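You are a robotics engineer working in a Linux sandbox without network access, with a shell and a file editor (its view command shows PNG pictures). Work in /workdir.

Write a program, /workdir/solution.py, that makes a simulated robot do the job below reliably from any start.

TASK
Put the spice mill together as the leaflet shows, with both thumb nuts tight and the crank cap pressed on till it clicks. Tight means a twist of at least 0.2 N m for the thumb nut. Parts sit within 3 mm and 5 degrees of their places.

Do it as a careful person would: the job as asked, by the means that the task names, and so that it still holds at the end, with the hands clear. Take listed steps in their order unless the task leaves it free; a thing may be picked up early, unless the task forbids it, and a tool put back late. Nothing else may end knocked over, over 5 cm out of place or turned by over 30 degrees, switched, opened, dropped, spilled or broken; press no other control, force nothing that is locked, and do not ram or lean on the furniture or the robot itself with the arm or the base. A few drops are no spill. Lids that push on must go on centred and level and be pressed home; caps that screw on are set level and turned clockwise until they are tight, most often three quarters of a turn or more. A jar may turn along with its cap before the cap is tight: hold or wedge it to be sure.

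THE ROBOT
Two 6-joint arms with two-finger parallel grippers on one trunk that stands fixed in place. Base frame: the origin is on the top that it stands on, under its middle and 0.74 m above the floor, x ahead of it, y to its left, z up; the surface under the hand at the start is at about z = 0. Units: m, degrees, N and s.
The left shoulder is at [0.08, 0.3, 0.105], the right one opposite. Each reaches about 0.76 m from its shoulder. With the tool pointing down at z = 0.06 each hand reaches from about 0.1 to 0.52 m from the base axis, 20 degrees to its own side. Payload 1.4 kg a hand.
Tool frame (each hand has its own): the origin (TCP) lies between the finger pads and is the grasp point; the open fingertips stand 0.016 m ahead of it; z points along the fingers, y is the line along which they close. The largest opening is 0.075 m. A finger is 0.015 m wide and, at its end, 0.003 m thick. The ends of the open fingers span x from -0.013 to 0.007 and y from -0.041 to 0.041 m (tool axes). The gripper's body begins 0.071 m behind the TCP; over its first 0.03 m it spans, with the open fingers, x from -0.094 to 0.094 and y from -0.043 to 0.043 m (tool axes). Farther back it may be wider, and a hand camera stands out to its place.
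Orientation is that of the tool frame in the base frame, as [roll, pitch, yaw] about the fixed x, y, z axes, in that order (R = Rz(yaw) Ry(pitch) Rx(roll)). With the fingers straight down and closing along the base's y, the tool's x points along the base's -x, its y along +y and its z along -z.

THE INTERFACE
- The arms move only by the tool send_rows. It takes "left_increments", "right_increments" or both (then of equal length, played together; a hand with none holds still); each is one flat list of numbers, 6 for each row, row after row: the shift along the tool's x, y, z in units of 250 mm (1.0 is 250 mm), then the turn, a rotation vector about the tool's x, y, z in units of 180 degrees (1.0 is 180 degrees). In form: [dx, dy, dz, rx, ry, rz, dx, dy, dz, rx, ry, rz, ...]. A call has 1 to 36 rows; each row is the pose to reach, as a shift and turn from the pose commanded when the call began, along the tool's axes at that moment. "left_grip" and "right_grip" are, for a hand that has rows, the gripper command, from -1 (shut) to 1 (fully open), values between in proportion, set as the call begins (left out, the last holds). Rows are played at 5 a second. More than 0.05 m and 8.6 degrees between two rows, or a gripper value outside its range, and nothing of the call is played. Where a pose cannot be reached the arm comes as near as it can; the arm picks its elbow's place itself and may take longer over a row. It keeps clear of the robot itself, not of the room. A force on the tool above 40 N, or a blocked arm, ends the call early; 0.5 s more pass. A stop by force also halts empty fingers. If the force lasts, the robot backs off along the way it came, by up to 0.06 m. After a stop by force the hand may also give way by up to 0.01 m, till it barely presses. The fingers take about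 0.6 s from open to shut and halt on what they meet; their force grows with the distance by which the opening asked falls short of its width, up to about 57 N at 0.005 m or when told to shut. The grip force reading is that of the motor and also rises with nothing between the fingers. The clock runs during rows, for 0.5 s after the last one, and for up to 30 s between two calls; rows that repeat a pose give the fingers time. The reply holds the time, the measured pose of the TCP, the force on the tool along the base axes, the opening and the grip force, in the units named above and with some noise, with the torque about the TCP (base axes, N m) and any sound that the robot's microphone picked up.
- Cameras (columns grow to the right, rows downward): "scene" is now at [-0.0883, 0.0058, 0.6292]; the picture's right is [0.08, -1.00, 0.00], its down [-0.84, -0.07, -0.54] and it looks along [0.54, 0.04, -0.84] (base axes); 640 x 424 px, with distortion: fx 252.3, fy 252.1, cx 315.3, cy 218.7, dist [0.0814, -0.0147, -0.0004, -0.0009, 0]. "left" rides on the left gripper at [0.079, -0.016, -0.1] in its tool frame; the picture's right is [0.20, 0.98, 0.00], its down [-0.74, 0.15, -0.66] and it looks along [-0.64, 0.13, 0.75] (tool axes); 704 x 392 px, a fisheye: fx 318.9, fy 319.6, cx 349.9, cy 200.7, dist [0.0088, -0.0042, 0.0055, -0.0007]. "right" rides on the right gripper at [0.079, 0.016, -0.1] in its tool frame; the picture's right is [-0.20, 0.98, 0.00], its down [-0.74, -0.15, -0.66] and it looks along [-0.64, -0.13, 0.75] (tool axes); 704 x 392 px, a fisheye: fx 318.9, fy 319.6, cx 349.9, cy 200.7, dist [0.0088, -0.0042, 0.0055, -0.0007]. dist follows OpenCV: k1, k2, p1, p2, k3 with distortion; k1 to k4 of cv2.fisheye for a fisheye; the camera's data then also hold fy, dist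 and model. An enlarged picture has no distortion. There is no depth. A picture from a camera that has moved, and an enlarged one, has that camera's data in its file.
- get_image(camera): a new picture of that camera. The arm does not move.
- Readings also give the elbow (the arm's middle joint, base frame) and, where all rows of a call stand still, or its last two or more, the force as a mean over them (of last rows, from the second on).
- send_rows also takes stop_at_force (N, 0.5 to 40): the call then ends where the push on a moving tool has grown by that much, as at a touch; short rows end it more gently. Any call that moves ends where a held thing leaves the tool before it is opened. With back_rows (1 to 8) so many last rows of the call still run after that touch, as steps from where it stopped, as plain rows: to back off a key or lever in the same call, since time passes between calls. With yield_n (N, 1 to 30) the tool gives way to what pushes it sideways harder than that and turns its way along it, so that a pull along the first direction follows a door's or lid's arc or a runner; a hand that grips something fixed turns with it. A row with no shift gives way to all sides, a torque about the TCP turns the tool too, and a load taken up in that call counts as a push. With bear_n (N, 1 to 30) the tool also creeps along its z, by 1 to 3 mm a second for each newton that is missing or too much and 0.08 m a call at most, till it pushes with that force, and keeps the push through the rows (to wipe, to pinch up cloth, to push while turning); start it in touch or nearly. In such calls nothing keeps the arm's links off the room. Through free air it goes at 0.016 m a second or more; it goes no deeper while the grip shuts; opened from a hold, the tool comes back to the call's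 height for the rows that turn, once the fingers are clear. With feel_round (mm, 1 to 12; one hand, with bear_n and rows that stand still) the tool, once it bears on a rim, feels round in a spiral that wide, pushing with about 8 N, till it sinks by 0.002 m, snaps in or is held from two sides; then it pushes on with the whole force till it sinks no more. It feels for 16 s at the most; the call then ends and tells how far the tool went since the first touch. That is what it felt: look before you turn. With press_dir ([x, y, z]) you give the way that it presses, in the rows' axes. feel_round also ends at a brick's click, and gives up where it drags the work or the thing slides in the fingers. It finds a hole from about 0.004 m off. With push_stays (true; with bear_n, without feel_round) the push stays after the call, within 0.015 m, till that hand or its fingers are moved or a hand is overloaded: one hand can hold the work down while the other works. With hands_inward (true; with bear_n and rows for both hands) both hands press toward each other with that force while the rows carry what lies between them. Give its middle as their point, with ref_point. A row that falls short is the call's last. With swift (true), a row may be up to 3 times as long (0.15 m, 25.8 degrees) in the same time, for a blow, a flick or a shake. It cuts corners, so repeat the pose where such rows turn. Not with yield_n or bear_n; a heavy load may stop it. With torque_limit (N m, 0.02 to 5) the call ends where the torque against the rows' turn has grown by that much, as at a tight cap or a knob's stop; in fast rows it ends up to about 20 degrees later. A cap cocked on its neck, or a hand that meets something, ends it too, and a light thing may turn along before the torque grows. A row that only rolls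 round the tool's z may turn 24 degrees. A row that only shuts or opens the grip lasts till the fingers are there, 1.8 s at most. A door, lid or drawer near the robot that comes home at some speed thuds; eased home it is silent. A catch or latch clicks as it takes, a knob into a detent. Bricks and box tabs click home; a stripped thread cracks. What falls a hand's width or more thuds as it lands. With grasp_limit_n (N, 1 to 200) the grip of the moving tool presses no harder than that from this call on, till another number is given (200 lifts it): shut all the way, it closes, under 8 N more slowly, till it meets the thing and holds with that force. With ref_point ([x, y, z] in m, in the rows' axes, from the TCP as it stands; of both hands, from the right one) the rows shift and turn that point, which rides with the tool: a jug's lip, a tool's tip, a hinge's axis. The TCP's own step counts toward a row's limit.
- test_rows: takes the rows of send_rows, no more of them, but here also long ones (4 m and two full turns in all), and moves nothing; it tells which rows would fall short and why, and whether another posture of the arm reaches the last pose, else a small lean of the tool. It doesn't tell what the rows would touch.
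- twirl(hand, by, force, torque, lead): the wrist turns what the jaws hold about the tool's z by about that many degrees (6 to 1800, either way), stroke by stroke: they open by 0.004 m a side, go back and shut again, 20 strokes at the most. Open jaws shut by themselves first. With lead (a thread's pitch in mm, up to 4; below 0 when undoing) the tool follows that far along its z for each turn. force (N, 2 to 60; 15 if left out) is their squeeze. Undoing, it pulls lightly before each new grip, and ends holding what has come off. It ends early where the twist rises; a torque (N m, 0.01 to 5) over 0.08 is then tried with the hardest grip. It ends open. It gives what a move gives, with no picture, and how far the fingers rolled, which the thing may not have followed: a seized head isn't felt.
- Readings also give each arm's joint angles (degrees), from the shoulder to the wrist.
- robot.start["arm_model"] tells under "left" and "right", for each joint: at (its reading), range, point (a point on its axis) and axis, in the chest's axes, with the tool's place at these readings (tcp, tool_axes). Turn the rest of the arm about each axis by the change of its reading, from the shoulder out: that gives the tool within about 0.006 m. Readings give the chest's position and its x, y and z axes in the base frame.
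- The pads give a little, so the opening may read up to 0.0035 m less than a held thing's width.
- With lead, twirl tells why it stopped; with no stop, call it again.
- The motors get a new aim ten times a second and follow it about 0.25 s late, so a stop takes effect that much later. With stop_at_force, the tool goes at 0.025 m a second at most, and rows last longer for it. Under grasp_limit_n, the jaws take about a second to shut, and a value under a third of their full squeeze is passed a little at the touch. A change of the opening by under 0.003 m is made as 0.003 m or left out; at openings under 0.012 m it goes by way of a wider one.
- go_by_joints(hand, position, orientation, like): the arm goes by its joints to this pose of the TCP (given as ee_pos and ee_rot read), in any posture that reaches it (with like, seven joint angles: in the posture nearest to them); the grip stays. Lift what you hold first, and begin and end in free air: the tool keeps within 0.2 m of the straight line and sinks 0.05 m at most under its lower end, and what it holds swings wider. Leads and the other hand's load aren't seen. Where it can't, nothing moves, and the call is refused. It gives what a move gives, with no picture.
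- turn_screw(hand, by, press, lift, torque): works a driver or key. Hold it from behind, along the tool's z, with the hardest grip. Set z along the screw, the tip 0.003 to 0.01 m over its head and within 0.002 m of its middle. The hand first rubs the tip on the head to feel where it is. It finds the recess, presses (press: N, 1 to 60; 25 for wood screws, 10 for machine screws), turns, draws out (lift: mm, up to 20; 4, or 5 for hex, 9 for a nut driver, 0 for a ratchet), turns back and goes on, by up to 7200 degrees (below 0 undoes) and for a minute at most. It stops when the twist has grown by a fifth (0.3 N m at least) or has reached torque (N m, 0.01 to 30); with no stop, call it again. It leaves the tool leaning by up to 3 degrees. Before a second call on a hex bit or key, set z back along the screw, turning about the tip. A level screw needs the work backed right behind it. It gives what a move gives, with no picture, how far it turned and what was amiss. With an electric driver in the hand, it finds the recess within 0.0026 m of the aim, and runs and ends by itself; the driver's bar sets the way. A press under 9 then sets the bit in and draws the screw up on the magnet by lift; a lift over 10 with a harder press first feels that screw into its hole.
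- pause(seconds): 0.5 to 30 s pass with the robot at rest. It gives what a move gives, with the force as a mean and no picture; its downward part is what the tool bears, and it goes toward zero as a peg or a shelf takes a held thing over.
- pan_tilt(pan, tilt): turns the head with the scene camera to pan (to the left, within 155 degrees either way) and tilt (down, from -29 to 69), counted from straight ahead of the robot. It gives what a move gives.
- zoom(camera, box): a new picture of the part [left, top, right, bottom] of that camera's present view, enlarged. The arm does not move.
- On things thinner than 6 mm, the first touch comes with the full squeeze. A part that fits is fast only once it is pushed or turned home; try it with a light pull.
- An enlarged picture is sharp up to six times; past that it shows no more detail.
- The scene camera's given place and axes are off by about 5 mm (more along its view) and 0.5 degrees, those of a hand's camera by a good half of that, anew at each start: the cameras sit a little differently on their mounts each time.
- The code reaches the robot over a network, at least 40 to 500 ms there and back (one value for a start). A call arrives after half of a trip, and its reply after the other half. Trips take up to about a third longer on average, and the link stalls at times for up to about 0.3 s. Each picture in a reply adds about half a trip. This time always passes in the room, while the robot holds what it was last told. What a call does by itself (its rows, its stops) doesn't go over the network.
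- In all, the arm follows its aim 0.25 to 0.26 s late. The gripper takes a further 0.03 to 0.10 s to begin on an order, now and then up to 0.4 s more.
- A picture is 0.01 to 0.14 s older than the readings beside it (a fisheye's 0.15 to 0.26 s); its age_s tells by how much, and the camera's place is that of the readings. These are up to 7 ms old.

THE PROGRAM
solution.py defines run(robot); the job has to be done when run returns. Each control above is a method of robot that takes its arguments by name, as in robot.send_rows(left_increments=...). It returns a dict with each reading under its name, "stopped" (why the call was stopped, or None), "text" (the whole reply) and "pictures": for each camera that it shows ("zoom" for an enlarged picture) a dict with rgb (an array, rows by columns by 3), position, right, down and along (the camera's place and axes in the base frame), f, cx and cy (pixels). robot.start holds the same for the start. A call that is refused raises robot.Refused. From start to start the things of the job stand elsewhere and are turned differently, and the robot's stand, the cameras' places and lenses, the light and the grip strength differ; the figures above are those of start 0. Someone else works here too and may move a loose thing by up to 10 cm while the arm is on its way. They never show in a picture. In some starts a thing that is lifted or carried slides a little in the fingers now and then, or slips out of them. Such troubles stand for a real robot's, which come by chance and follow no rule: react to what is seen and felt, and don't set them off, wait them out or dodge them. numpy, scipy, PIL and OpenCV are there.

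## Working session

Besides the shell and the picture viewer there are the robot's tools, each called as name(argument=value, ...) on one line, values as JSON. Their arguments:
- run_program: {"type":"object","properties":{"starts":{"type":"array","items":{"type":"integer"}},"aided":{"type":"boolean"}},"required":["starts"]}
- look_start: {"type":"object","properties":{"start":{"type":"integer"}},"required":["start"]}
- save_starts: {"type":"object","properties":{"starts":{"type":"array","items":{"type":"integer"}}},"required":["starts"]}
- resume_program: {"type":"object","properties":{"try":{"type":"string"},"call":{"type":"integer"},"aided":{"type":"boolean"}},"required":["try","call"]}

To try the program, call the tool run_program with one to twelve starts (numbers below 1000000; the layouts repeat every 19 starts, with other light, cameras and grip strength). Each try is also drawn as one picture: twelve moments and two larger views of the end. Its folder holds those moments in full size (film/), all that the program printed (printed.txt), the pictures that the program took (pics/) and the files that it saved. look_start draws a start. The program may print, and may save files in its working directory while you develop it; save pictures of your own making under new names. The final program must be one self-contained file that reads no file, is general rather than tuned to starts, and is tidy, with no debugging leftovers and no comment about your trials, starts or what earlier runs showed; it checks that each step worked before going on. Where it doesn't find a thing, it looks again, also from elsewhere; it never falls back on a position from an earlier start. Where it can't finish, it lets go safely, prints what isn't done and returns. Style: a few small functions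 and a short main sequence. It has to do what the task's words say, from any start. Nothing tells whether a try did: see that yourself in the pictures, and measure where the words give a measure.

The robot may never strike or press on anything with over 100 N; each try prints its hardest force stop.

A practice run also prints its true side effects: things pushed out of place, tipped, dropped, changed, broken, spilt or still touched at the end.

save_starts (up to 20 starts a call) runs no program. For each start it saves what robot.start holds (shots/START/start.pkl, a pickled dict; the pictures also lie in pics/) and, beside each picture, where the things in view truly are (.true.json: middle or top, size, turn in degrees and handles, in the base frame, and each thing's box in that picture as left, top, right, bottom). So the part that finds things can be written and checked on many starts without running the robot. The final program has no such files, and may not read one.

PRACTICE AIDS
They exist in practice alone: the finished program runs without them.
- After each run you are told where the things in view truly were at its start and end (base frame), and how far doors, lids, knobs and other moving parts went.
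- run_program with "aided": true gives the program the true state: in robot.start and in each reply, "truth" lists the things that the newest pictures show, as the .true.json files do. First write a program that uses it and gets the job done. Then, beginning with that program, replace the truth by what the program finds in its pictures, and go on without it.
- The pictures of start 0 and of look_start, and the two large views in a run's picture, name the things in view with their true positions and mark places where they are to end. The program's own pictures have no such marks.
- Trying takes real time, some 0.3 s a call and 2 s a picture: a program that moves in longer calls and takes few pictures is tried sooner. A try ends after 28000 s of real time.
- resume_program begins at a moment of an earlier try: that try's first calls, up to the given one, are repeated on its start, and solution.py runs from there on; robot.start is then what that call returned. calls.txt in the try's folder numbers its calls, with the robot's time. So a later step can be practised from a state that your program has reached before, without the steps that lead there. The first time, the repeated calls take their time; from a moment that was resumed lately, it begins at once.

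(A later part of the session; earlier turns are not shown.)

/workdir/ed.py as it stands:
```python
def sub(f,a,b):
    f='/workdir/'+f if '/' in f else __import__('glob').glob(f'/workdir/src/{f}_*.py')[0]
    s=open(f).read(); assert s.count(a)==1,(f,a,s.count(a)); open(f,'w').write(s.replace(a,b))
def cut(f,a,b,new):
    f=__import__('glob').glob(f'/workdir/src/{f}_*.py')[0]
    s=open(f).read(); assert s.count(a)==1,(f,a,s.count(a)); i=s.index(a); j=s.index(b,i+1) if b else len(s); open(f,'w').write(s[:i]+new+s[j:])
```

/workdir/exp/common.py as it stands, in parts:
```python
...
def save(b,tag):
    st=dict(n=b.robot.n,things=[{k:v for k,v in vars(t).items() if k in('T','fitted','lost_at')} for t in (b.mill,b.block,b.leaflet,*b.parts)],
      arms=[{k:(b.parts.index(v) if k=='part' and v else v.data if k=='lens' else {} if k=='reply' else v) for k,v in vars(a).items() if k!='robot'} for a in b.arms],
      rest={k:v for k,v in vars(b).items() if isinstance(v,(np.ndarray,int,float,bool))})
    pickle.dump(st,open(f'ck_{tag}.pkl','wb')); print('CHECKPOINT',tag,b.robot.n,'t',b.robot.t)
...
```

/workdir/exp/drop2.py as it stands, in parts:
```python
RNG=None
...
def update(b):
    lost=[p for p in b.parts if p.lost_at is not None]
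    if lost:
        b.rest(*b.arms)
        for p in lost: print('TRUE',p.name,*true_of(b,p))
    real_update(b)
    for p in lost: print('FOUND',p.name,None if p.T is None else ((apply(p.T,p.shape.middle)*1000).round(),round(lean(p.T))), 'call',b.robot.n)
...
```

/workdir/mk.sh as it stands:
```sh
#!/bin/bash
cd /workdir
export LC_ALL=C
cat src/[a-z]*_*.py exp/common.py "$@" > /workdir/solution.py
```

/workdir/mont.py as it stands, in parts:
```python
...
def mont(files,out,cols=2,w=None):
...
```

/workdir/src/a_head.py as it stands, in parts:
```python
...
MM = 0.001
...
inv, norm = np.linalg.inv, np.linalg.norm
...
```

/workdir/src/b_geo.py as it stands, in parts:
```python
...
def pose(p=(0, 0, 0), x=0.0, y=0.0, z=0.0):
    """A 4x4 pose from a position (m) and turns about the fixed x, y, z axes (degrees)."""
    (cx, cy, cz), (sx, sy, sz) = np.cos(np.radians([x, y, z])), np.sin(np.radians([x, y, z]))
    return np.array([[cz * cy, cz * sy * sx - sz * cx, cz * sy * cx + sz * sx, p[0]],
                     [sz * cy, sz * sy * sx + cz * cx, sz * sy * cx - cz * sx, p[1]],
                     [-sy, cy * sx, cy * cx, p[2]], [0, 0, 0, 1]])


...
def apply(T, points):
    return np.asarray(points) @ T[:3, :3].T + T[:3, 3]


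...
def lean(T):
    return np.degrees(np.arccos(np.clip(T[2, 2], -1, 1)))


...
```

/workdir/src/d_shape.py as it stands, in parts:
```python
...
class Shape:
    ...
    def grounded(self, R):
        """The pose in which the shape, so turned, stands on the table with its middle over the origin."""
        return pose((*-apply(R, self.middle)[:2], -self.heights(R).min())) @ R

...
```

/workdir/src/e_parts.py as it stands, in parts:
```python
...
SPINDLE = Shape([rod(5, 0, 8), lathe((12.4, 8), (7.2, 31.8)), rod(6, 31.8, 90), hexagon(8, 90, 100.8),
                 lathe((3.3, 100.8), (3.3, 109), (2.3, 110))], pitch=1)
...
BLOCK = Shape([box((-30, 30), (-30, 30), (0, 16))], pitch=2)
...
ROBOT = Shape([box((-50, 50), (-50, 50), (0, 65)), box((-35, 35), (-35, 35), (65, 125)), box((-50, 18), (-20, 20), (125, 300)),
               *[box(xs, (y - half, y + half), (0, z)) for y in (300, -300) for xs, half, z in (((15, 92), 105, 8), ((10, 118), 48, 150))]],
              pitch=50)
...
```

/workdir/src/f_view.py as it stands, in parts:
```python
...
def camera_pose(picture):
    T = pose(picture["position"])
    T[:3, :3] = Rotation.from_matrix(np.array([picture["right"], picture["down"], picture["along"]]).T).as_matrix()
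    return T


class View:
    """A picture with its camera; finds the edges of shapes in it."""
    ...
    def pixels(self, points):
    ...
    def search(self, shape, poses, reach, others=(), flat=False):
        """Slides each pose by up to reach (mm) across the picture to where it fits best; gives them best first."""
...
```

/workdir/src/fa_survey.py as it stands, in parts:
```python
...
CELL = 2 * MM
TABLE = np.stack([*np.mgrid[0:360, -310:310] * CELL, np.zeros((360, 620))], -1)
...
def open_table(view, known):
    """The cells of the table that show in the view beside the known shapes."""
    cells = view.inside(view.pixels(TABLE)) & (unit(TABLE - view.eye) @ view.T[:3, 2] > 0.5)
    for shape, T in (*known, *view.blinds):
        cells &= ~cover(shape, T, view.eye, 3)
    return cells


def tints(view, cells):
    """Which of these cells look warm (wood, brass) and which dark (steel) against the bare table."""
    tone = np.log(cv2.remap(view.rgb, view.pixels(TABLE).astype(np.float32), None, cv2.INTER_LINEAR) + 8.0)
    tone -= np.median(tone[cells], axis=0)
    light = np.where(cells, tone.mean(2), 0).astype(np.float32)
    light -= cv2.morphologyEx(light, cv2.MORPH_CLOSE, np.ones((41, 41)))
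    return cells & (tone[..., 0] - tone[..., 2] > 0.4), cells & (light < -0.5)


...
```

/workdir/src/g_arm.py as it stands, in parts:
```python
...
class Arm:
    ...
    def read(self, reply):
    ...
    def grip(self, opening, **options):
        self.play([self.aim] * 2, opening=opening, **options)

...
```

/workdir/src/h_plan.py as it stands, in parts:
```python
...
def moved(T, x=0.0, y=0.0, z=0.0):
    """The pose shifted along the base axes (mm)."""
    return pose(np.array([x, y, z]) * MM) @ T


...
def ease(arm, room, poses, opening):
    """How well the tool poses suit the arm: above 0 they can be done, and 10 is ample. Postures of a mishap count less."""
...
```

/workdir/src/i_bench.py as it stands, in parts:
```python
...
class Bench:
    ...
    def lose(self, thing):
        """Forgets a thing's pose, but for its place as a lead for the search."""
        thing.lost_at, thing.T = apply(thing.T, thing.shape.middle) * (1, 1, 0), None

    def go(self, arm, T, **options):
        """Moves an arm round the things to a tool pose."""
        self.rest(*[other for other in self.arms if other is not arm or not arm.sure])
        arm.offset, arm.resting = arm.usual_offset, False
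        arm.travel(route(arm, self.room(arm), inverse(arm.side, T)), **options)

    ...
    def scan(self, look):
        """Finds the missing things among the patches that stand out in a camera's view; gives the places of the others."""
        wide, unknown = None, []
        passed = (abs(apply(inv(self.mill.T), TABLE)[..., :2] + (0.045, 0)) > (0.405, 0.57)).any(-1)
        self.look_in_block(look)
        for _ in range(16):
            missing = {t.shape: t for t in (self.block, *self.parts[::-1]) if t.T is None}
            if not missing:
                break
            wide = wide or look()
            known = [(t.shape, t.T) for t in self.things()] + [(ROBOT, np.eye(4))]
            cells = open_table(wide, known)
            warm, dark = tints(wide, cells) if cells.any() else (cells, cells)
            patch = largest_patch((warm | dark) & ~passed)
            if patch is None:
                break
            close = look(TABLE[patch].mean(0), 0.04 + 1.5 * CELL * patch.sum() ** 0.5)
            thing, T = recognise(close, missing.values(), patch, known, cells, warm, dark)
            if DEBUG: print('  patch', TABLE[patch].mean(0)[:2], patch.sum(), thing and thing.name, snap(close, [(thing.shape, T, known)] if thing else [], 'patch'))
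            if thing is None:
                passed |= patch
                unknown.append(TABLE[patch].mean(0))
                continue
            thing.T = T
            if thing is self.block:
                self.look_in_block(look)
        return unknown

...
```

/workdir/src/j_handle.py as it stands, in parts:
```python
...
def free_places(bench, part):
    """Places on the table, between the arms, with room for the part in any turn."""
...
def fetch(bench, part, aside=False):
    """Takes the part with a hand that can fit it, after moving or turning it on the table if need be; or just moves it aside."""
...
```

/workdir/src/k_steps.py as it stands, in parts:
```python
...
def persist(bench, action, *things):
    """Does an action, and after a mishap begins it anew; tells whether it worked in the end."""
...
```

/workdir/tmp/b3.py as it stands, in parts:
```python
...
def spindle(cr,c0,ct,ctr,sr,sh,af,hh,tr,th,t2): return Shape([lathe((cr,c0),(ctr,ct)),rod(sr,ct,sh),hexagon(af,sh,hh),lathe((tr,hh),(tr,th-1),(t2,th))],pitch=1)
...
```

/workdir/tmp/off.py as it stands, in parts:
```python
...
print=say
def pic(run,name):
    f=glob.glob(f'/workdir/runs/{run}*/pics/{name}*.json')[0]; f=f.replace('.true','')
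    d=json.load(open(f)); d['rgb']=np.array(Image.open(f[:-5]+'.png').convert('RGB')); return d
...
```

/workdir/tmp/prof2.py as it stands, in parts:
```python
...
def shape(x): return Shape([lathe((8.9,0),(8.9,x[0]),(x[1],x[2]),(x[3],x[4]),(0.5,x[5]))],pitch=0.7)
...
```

View /workdir/tmp/a.png

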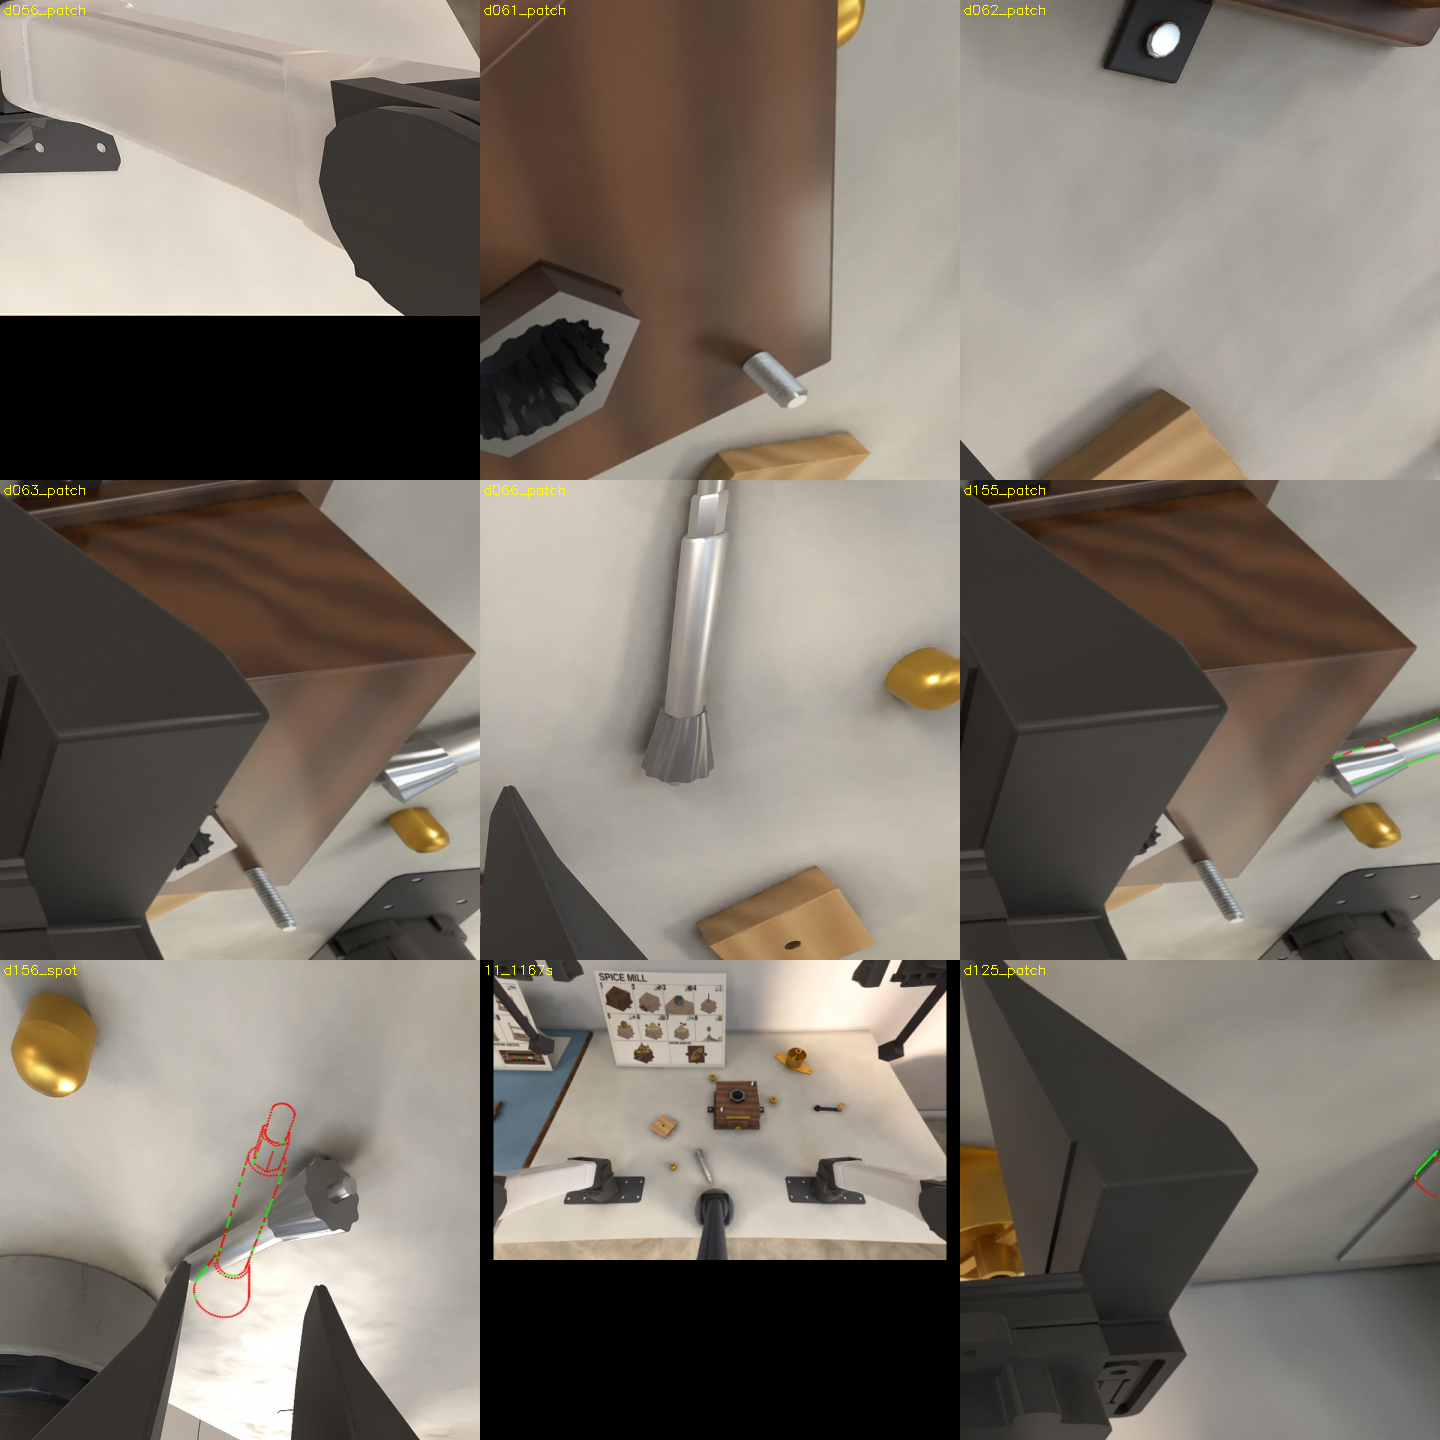

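```bash
cd /workdir && cat tmp/off.py tmp/t2.py; cat tmp/slip.py | head -30; python3 tmp/slip.py | tail -40 | cut -c1-150
```

```text
import sys,os,glob,json,pickle
import numpy as np
from PIL import Image
os.makedirs('/workdir/tmp/off',exist_ok=True); os.chdir('/workdir/tmp/off')
for f in sorted(glob.glob('/workdir/src/[a-z]*_*.py'))+['/workdir/exp/common.py']: exec(compile(open(f).read(),f,'exec'))
print=say
def pic(run,name):
    f=glob.glob(f'/workdir/runs/{run}*/pics/{name}*.json')[0]; f=f.replace('.true','')
    d=json.load(open(f)); d['rgb']=np.array(Image.open(f[:-5]+'.png').convert('RGB')); return d
class NoRobot:
    start={}; Refused=Exception
def bench_of(run,tag): return load(NoRobot(),run,tag)
exec(open('/workdir/tmp/off.py').read())
def views(run,a,b):
    path=glob.glob(f'/workdir/runs/{run}*')[0]
    calls=[int(l.split()[0]) for l in open(path+'/calls.txt') if l.split()[-1]=='zoom']
    z=sorted(glob.glob(path+'/pics/*_zoom.png'),key=lambda f:int(f.split('/')[-1].split('_')[0]))
    return [(c,pic(run,f.split('/')[-1][:-4])) for c,f in zip(calls,z) if a<=c<=b]
if __name__=='__main__':
  for run,a,b in(('050_start9',486,505),('050_start11',255,260)):
    for c,d in views(run,a,b): print(run,c,d['f'],d['position'],d['along'],d['rgb'].shape)
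exec(open('/workdir/tmp/off.py').read())
import re
for f in sorted(glob.glob('/workdir/runs/0*/log.txt')):
    d=os.path.dirname(f)
    if not os.path.exists(d+'/lag.txt'): continue
    L=open(f).read(); lag=open(d+'/lag.txt').read().split('\n')
    calls=[l.split() for l in open(d+'/calls.txt')]
    sends=[int(c[0]) for c in calls if c[-1]=='send_rows']
    for m in re.finditer(r'STOP (\d+) stopped in row (\d+).*held thing',L):
        n=int(m[1])
        if n not in sends: continue
        k=sends.index(n)-(len(sends)-len(lag)+1)
        w=lag[k].split(); v=np.array(w[3:],float); s=int(w[1])
        a,b=forward(s,v[:6])[:3,3]/MM,forward(s,v[6:12])[:3,3]/MM
        print(d[-12:],n,'row',m[2],w[0],w[2],a.round(),b.round(),'dist',round(norm(a-b)),'thud' if f'NOTE {n} send_rows heard: thud' in L else '')
s/035_start3 407 row 18 follow - [376. -81. 100.] [361. -63. 107.] dist 25 
s/042_start2 555 row 9 follow - [ 373. -166.   99.] [ 379. -184.  102.] dist 19 
s/042_start2 567 row 7 follow - [ 371. -165.   97.] [ 392. -176.  100.] dist 23 
/047_start17 325 row 9 follow thumb_nut [527. 189.  20.] [521. 191.  41.] dist 22 
s/047_start4 95 row 5 travel drawer [145.  34.  50.] [149.  29. 118.] dist 69 
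s/047_start5 248 row 7 travel hopper [502. -70.  91.] [461. -29. 207.] dist 130 
/049_start17 166 row 6 travel ring_burr [158. 502.  56.] [292. 402. 136.] dist 185 
s/049_start2 680 row 13 follow - [273. -59. 103.] [288. -42. 104.] dist 23 
s/049_start4 82 row 18 travel drawer [250. 234.  62.] [ 194. -108.  160.] dist 360 thud
s/049_start8 98 row 8 travel drawer [145.  69.  54.] [146. -44. 159.] dist 154 
s/049_start9 244 row 6 travel drawer [ 210. -113.   49.] [233. -62. 107.] dist 81 
/050_start14 564 row 5 travel thumb_nut [ 461. -113.   36.] [453. -99. 111.] dist 77 
/050_start16 453 row 9 follow thumb_nut [ 173. -399.   23.] [ 174. -401.   49.] dist 27 
/050_start18 632 row 13 follow - [276.  38.  98.] [295.  41. 102.] dist 19 
s/050_start9 485 row 5 travel thumb_nut [269.  68.  48.] [278.  86. 147.] dist 101 
```

```bash
cd /workdir && cat > tmp/s1.py <<'E'
exec(open('/workdir/tmp/off.py').read())
import re
ims=[]
for run in ('054_start20','054_start21','054_start10','053_start10','053_start22','053_start24','053_start7','053_start20'):
    path=glob.glob(f'/workdir/runs/{run}*')[0]
    L=open(path+'/log.txt').read()
    m=re.search(r'DROP spindle call (\d+).*\n.*\nTRUE spindle \(array\(\[(.*?),(.*?),',L)
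    if not m: continue
    n=int(m[1]); p=np.array([float(m[2]),float(m[3]),0])*MM
    calls=[l.split() for l in open(path+'/calls.txt')]
    z=sorted(glob.glob(path+'/pics/*_scene.png'),key=lambda f:int(f.split('/')[-1].split('_')[0]))
    best=None
    for f in z:
        tj=f[:-4]+'.true.json'
        k=int(f.split('/')[-1].split('_')[0])
        if k>n and best is None: best=f
    d=pic(run,best.split('/')[-1][:-4]); v=View(d,camera_pose(d))
    cells=open_table(v,[(ROBOT,np.eye(4))])
    rgb=cv2.remap(v.rgb,v.pixels(TABLE).astype(np.float32),None,cv2.INTER_LINEAR)
    tone=np.log(rgb+8.0); tone-=np.median(tone[cells],axis=0)
    light=np.where(cells,tone.mean(2),0).astype(np.float32); light-=cv2.morphologyEx(light,cv2.MORPH_CLOSE,np.ones((41,41)))
    i,j=int(p[0]/CELL),int(p[1]/CELL)+310
    s=np.s_[max(0,i-60):i+60,j-60:j+60]
    o=np.zeros((*light.shape,3),np.uint8); o[light<-.2]=(90,0,0); o[light<-.3]=(0,160,0); o[light<-.4]=(0,200,255); o[light<-.5]=255
    ims+= [cv2.resize(rgb[s][...,::-1],(300,300)),cv2.resize(o[s],(300,300),interpolation=0)]
    print(run,n,best[-14:])
sys.path.insert(0,'/workdir'); from mont import mont
mont(ims,'/workdir/tmp/a.png',4)
E
rm -f tmp/a.png; python3 tmp/s1.py
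```

```text
054_start20 185 /205_scene.png
054_start21 223 /240_scene.png
054_start10 302 /328_scene.png
053_start10 242 /267_scene.png
053_start24 194 /214_scene.png
053_start7 260 /281_scene.png
053_start20 193 /217_scene.png
```

View /workdir/tmp/a.png

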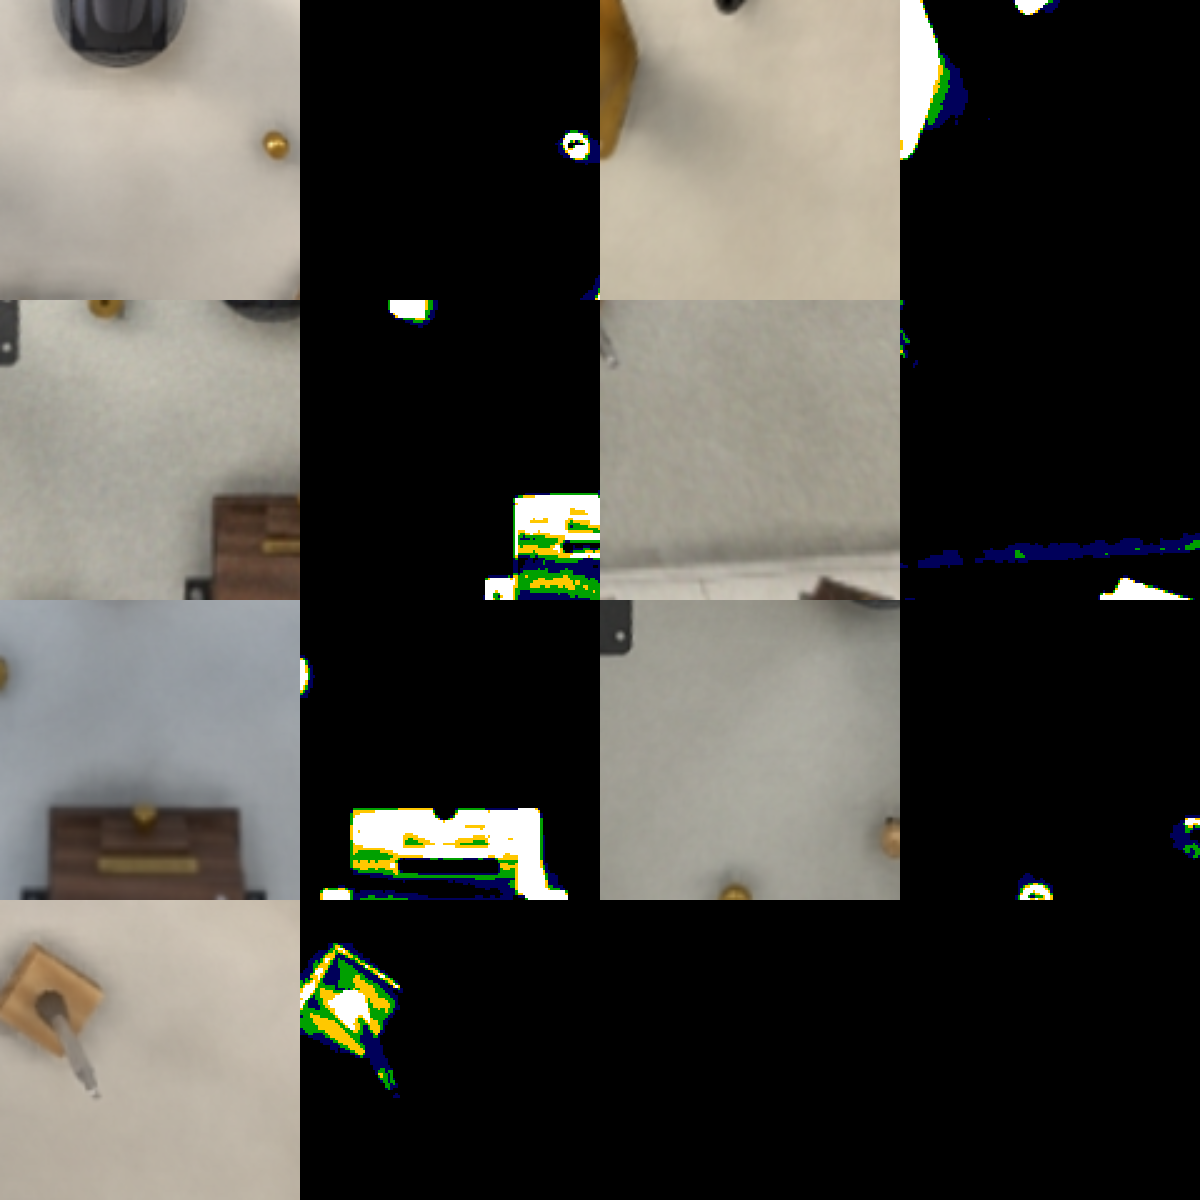

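```bash
cd /workdir && cat runs/054_start20/pics/205_scene.json | cut -c1-600; sed -n 185,190p runs/054_start20/calls.txt; ls runs/054_start20/pics | grep -c true; python3 - <<'E'
s=open('/workdir/tmp/s1.py').read()
s=s.replace("""    best=None
    for f in z:
        tj=f[:-4]+'.true.json'
        k=int(f.split('/')[-1].split('_')[0])
        if k>n and best is None: best=f
""","""    allp=sorted([f for f in glob.glob(path+'/pics/*.png') if not f.split('/')[-1].startswith('000')],key=lambda f:int(f.split('/')[-1].split('_')[0]))
    pc=[int(c[0]) for c in calls if c[-1] in('zoom','get_image')]
    print(len(allp),len(pc)); allp=allp[len(allp)-len(pc):]
    best=next(f for c,f in zip(pc,allp) if c>n and 'scene' in f)
""")
open('/workdir/tmp/s1.py','w').write(s)
E
rm -f tmp/a.png; python3 tmp/s1.py
```

```text
{"position": [-0.0893, 0.0, 0.6279], "right": [-0.0006, -1.0, 0.0], "down": [-0.8486, 0.0005, -0.5291], "along": [0.5291, -0.0003, -0.8486], "f": 299.6, "cx": 315.3, "cy": 218.7, "fy": 299.3, "dist": [0.0814, -0.0147, -0.0004, -0.0009, 0], "model": "radial", "age_s": 0.026}
185 377.2 s send_rows
186 381.3 s send_rows
187 381.6 s get_image
188 382.0 s get_image
189 382.7 s get_image
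190 383.3 s zoom
0
344 344
054_start20 185 /222_scene.png
284 284
054_start21 223 /261_scene.png
318 318
054_start10 302 /343_scene.png
404 404
053_start10 242 /281_scene.png
273 273
053_start24 194 /230_scene.png
272 272
053_start7 260 /300_scene.png
317 317
053_start20 193 /231_scene.png
```

View /workdir/tmp/a.png

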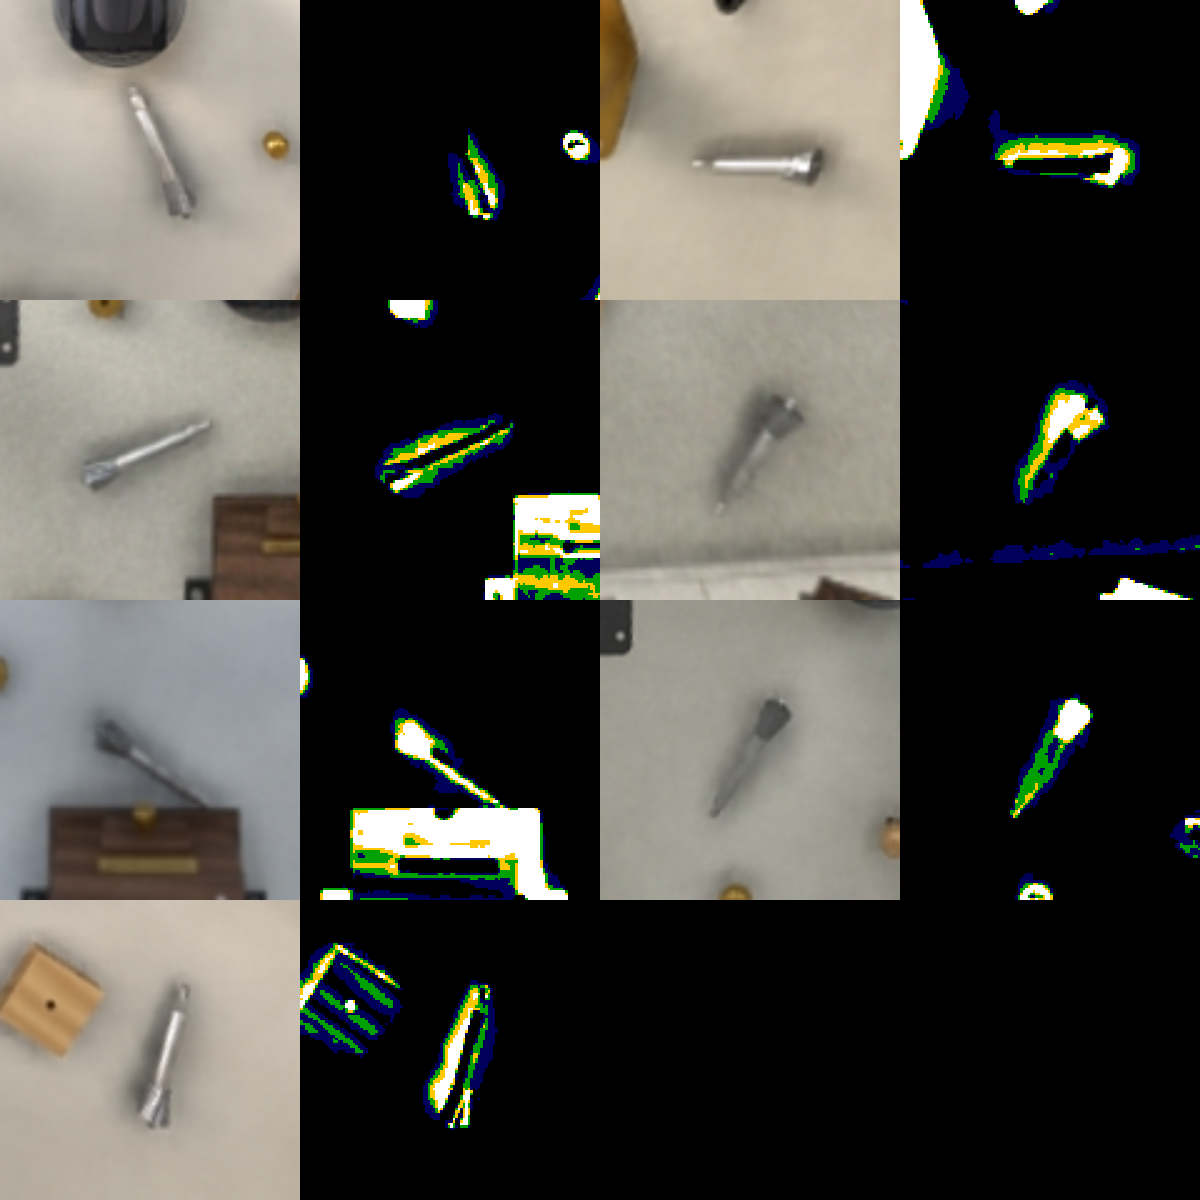

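```bash
cd /workdir && cat exp/drop2.py && python3 - <<'E'
from ed import *
sub('fa','def tints(view, cells):\n    """Which of these cells look warm (wood, brass) and which dark (steel) against the bare table."""','def tints(view, cells, shiny):\n    """Which of these cells look warm (wood, brass) and which dark (steel) against the bare table; shiny steel shows by its shade."""')
sub('fa','    return cells & (tone[..., 0] - tone[..., 2] > 0.4), cells & (light < -0.5)','    dark = cv2.morphologyEx(np.uint8(light < -0.28), cv2.MORPH_CLOSE, np.ones((7, 7))) > 0 if shiny else light < -0.5\n    return cells & (tone[..., 0] - tone[..., 2] > 0.4), cells & dark')
sub('i','tints(wide, cells) if','tints(wide, cells, SPINDLE in missing and BLOCK not in missing) if')
E
grep -n "SPINDLE in missing" src/i_bench.py
```

```text
RNG=None
real_update=Bench.update
def true_of(b,part):
    r=b.robot.get_image(camera='scene'); key={'drawer':'mill drawer','ring burr':'ring burr','spindle':'burr spindle','hopper':'brass hopper','crank':'mill crank'}.get(part.name,part.name)
    ts=[t for t in r.get('truth',[]) if t['name']==key]
    ts.sort(key=lambda t:-min([norm(np.array(t['centre'])-p.T[:3,3]) for p in b.parts if p is not part and p.name==part.name and p.T is not None],default=0))
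    return [((np.array(t['centre'])*1000).round(),t['yaw'],t.get('tilt')) for t in ts[:1]]
def update(b):
    lost=[p for p in b.parts if p.lost_at is not None]
    if lost:
        b.rest(*b.arms)
        for p in lost: print('TRUE',p.name,*true_of(b,p))
    real_update(b)
    for p in lost: print('FOUND',p.name,None if p.T is None else ((apply(p.T,p.shape.middle)*1000).round(),round(lean(p.T))), 'call',b.robot.n)
Bench.update=update
def drop(bench,part):
    bench.update()
    if part.T is None or lean(part.T)>20: return
    plan=max(best_reach(bench,part,g,part.T) for g in part.grips[:2]); arm=plan.arm
    take(bench,part,plan)
    room,places=bench.room(arm),free_places(bench,part)
    for _ in range(400):
        a=RNG.uniform(0,360); R=pose(z=RNG.uniform(0,360))@pose(z=a)@pose(y=RNG.uniform(35,85))@pose(z=-a)
        P=moved(pose(places[RNG.integers(len(places))])@part.shape.grounded(R),z=RNG.uniform(25,90))@inv(arm.hold)
        if ease(arm,room,[P],75)>5: break
    else: P=moved(arm.T,z=60)
    bench.go(arm,P); arm.grip(75)
    print('DROP',part.name,'call',bench.robot.n,'lean',round(lean(arm.T@arm.hold)),(apply(arm.T@arm.hold,part.shape.middle)*1000).round())
    part.T,arm.part=arm.T@arm.hold,None; bench.lose(part)
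    save(bench,f'drop{bench.robot.n}')
def right(bench,part):
    bench.update()
    for _ in range(7):
        if part.T is None: raise Trouble('not found')
        if lean(part.T)<20: print('UPRIGHT',part.name); return
        fetch(bench,part,aside=True)
    raise Trouble('never upright')
def go_on(bench):
    global RNG,TRIES
    RNG=np.random.default_rng(int(abs(bench.mill.T[:2,3]).sum()*1e7)); TRIES=3
    for k in ORDER:
        part=bench.parts[k]
        if part.T is None: continue
        persist(bench,drop,part)
        if not persist(bench,right,part):
            print('GAVE UP',part.name)
            if part.T is None: bench.parts=[p for p in bench.parts]; part.T=pose((2,2,0)); part.lost_at=None; part.fitted=True
    persist(bench,withdraw)
ORDER=[4,7,6,5,7,6,1]
76:            warm, dark = tints(wide, cells, SPINDLE in missing and BLOCK not in missing) if cells.any() else (cells, cells)
```

```bash
cd /workdir && python3 - <<'E'
from ed import *
sub('i','SPINDLE in missing and BLOCK not in missing','SPINDLE in missing and self.spindle.lost_at is not None')
s=open('exp/drop2.py').read()
s=s[:s.index('ORDER=[')]+'''
def toss(bench,part):
    bench.update()
    arm,T=fetch(bench,part); print('UPRIGHT',part.name)
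    room,places=bench.room(arm),free_places(bench,part)
    for _ in range(400):
        a=RNG.uniform(0,360); R=pose(z=RNG.uniform(0,360))@pose(z=a)@pose(y=RNG.uniform(0,60))@pose(z=-a)
        P=moved(pose(places[RNG.integers(len(places))])@part.shape.grounded(R),z=RNG.uniform(25,120))@inv(arm.hold)
        if ease(arm,room,[P],75)>5: break
    else: P=moved(arm.T,z=60)
    bench.go(arm,P); arm.grip(75)
    print('DROP',part.name,'call',bench.robot.n,'lean',round(lean(arm.T@arm.hold)),(apply(arm.T@arm.hold,part.shape.middle)*1000).round())
    part.T,arm.part=arm.T@arm.hold,None; bench.lose(part)
    save(bench,f'drop{bench.robot.n}')
go_on0=go_on
def go_on(bench):
    go_on0(bench)
    for _ in range(5):
        if not persist(bench,toss,bench.spindle): print('GAVE UP spindle'); break
ORDER=[3,3,3]
'''
s=s.replace("RNG.uniform(35,85)","RNG.uniform(60,100)")
open('exp/drop3.py','w').write(s)
E
./mk.sh exp/drop3.py
```

```text
(no output)
```

run_program(starts=[20,21,10,24], aided=true)

```text
start 20: the program ran to its end; ended at 765 s after 346 calls; force stops 0; side effects: none; picture: runs/055_start20/film.png
truly, at the start (base frame, m): mill drawer middle [0.176, -0.065, 0.02], turned -177.0 degrees; ring burr middle [0.395, 0.071, 0.013], turned -12.0 degrees; burr spindle middle [0.254, 0.168, 0.063], turned -123.0 degrees; brass hopper middle [0.548, -0.31, 0.032], turned 50.0 degrees; mill crank middle [0.327, -0.386, 0.016], turned -93.0 degrees; thumb nut middle [0.464, 0.012, 0.009], turned 167.0 degrees; thumb nut middle [0.36, -0.204, 0.009], turned 98.0 degrees; crank cap middle [0.119, 0.124, 0.009], turned -164.0 degrees; spindle block middle [0.254, 0.168, 0.008], turned -123.0 degrees; leaflet middle [0.623, 0.175, 0.133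], turned -90.0 degrees; wooden key middle [0.315, 0.711, 0.006], turned -87.0 degrees
truly, at the end (base frame, m): mill drawer middle [0.176, -0.065, 0.02], turned -177.0 degrees; ring burr middle [0.388, 0.078, 0.013], turned -9.0 degrees; burr spindle middle [0.343, -0.261, 0.009], turned -65.0 degrees; brass hopper middle [0.469, 0.1, 0.032], turned -170.0 degrees; mill crank middle [0.327, -0.386, 0.016], turned -93.0 degrees; thumb nut middle [0.468, 0.013, 0.009], turned 158.0 degrees; thumb nut middle [0.374, -0.189, 0.009], turned 141.0 degrees; crank cap middle [0.119, 0.124, 0.009], turned -164.0 degrees; spindle block middle [0.253, 0.169, 0.008], turned -123.0 degrees
122 the fingers do not get round the hopper
129 the hopper is not where it was
191 not found
197 the right arm was stopped (stopped in row 28 (right hand): the arm was blocked (hand on something outside); the commanded pose is now the measured one
203 the right arm was stopped (stopped in row 26 (right hand): the arm was blocked (hand on something outside); the commanded pose is now the measured one
209 the right arm was stopped (stopped in row 26 (right hand): the arm was blocked (hand on something outside); the commanded pose is now the measured one

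start 21: the program ran to its end; ended at 1221 s after 516 calls; force stops 1, the hardest at 40 N; side effects: none; picture: runs/055_start21/film.png
truly, at the start (base frame, m): mill drawer middle [0.189, -0.232, 0.02], turned -86.0 degrees; ring burr middle [0.473, 0.069, 0.013], turned -155.0 degrees; burr spindle middle [0.303, 0.144, 0.063], turned -112.0 degrees; brass hopper middle [0.334, -0.474, 0.032], turned -178.0 degrees; mill crank middle [0.255, -0.337, 0.016], turned 143.0 degrees; thumb nut middle [0.403, 0.06, 0.009], turned 9.0 degrees; thumb nut middle [0.199, -0.432, 0.009], turned 16.0 degrees; crank cap middle [0.104, 0.04, 0.009], turned -80.0 degrees; spindle block middle [0.303, 0.144, 0.008], turned -112.0 degrees; leaflet middle [0.629, 0.08, 0.133], turned -90.0 degrees; wooden key middle [0.315, 0.661, 0.006], turned -87.0 degrees; wooden key middle [0.315, 0.713, 0.006], turned -93.0 degrees
truly, at the end (base frame, m): mill drawer middle [0.186, -0.231, 0.02], turned -86.0 degrees; ring burr middle [0.473, 0.069, 0.013], turned -155.0 degrees; burr spindle middle [0.228, -0.02, 0.009], turned 79.0 degrees; brass hopper middle [0.339, -0.284, 0.032], turned 166.0 degrees; mill crank middle [0.255, -0.337, 0.016], turned 143.0 degrees; thumb nut middle [0.403, 0.06, 0.009], turned 9.0 degrees; thumb nut middle [0.199, -0.432, 0.009], turned 16.0 degrees; crank cap middle [0.104, 0.04, 0.009], turned -80.0 degrees; spindle block middle [0.303, 0.143, 0.008], turned -112.0 degrees; leaflet middle [0.629, 0.08, 0.133], turned -90.0 degrees
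129 not found
193 not found
262 not found
268 the left arm was stopped (stopped in row 28 (left hand): the arm was blocked (hand on something outside); the commanded pose is now the measured one)
274 the left arm was stopped (stopped in row 24 (left hand): the force on the tool passed its limit at 40 N (the readings are from after the stop); the co
280 the left arm was stopped (stopped in row 27 (left hand): the arm was blocked (hand on something outside); the commanded pose is now the measured one)
287 the left arm was stopped (stopped in row 28 (left hand): the arm was blocked (hand on something outside); the commanded pose is now the measured one)
293 the left arm was stopped (stopped in row 27 (left hand): the arm was blocked (hand on something outside); the commanded pose is now the measured one)
299 the left arm was stopped (stopped in row 27 (left hand): the arm was blocked (hand on something outside); the commanded pose is now the measured one)

start 10: the program ran to its end; ended at 1562 s after 703 calls; force stops 0; side effects: none; picture: runs/055_start10/film.png
truly, at the start (base frame, m): mill drawer middle [0.199, 0.334, 0.02], turned 164.0 degrees; ring burr middle [0.392, 0.195, 0.013], turned 88.0 degrees; burr spindle middle [0.222, 0.183, 0.063], turned -101.0 degrees; brass hopper middle [0.325, -0.164, 0.032], turned 97.0 degrees; mill crank middle [0.421, -0.029, 0.016], turned 20.0 degrees; thumb nut middle [0.04, -0.129, 0.009], turned 129.0 degrees; thumb nut middle [0.317, 0.153, 0.009], turned 171.0 degrees; crank cap middle [0.161, -0.024, 0.009], turned -63.0 degrees; leaflet middle [0.549, 0.296, 0.133], turned -86.0 degrees; spindle block middle [0.222, 0.183, 0.008], turned -101.0 degrees
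truly, at the end (base frame, m): mill drawer middle [0.199, 0.334, 0.02], turned 164.0 degrees; ring burr middle [0.392, 0.195, 0.013], turned 88.0 degrees; burr spindle middle [0.407, -0.377, 0.009], turned 19.0 degrees; brass hopper middle [0.39, -0.328, 0.032], turned -26.0 degrees; mill crank middle [0.421, -0.029, 0.016], turned 20.0 degrees; thumb nut middle [0.04, -0.129, 0.009], turned 129.0 degrees; thumb nut middle [0.317, 0.153, 0.009], turned 171.0 degrees; crank cap middle [0.161, -0.024, 0.009], turned -63.0 degrees; leaflet middle [0.549, 0.296, 0.133], turned -86.0 degrees; spindle block middle [0.222, 0.184, 0.008], turned -102.0 degrees
75 the fingers do not get round the hopper
117 the hopper sits askew in the fingers
216 not found
275 not found
333 not found
497 the spindle is not to be found
603 the spindle is not where it was
703 the spindle is not where it was

start 24: the program ran to its end; ended at 1090 s after 465 calls; force stops 2, the hardest at 40 N; side effects: none; picture: runs/055_start24/film.png
truly, at the start (base frame, m): mill drawer middle [0.265, 0.249, 0.02], turned 51.0 degrees; ring burr middle [0.394, 0.219, 0.013], turned 26.0 degrees; burr spindle middle [0.404, 0.353, 0.063], turned -81.0 degrees; brass hopper middle [0.508, -0.064, 0.032], turned 172.0 degrees; mill crank middle [0.32, -0.206, 0.016], turned 107.0 degrees; thumb nut middle [0.422, -0.216, 0.009], turned 41.0 degrees; thumb nut middle [0.145, 0.078, 0.009], turned -143.0 degrees; crank cap middle [0.252, 0.363, 0.009], turned -148.0 degrees; spindle block middle [0.404, 0.353, 0.008], turned -81.0 degrees; leaflet middle [0.617, 0.261, 0.133], turned -91.0 degrees
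truly, at the end (base frame, m): mill drawer middle [0.265, 0.249, 0.02], turned 51.0 degrees; ring burr middle [0.394, 0.219, 0.013], turned 26.0 degrees; burr spindle middle [0.496, 0.051, 0.009], turned -1.0 degrees; brass hopper middle [0.47, -0.231, 0.04], turned -144.0 degrees; mill crank middle [0.319, -0.205, 0.016], turned 109.0 degrees; thumb nut middle [0.42, -0.216, 0.009], turned 42.0 degrees; thumb nut middle [0.145, 0.078, 0.009], turned -143.0 degrees; crank cap middle [0.252, 0.363, 0.009], turned -148.0 degrees; leaflet middle [0.618, 0.261, 0.133], turned -91.0 degrees; spindle block middle [0.401, 0.353, 0.008], turned -81.0 degrees
55 the hopper is not where it was
136 not found
196 not found
260 not found
266 the right arm was stopped (stopped in row 25 (right hand): the force on the tool passed its limit at 40 N (the readings are from after the stop); the 
272 the right arm was stopped (stopped in row 22 (right hand): the arm was blocked (hand on something outside); the commanded pose is now the measured one
278 the right arm was stopped (stopped in row 27 (right hand): the arm was blocked (hand on something outside); the commanded pose is now the measured one
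285 the right arm was stopped (stopped in row 25 (right hand): the force on the tool passed its limit at 40 N (the readings are from after the stop); the 
291 the right arm was stopped (stopped in row 22 (right hand): the arm was blocked (hand on something outside); the commanded pose is now the measured one
297 the right arm was stopped (stopped in row 26 (right hand): the arm was blocked (hand on something outside); the commanded pose is now the measured one
```

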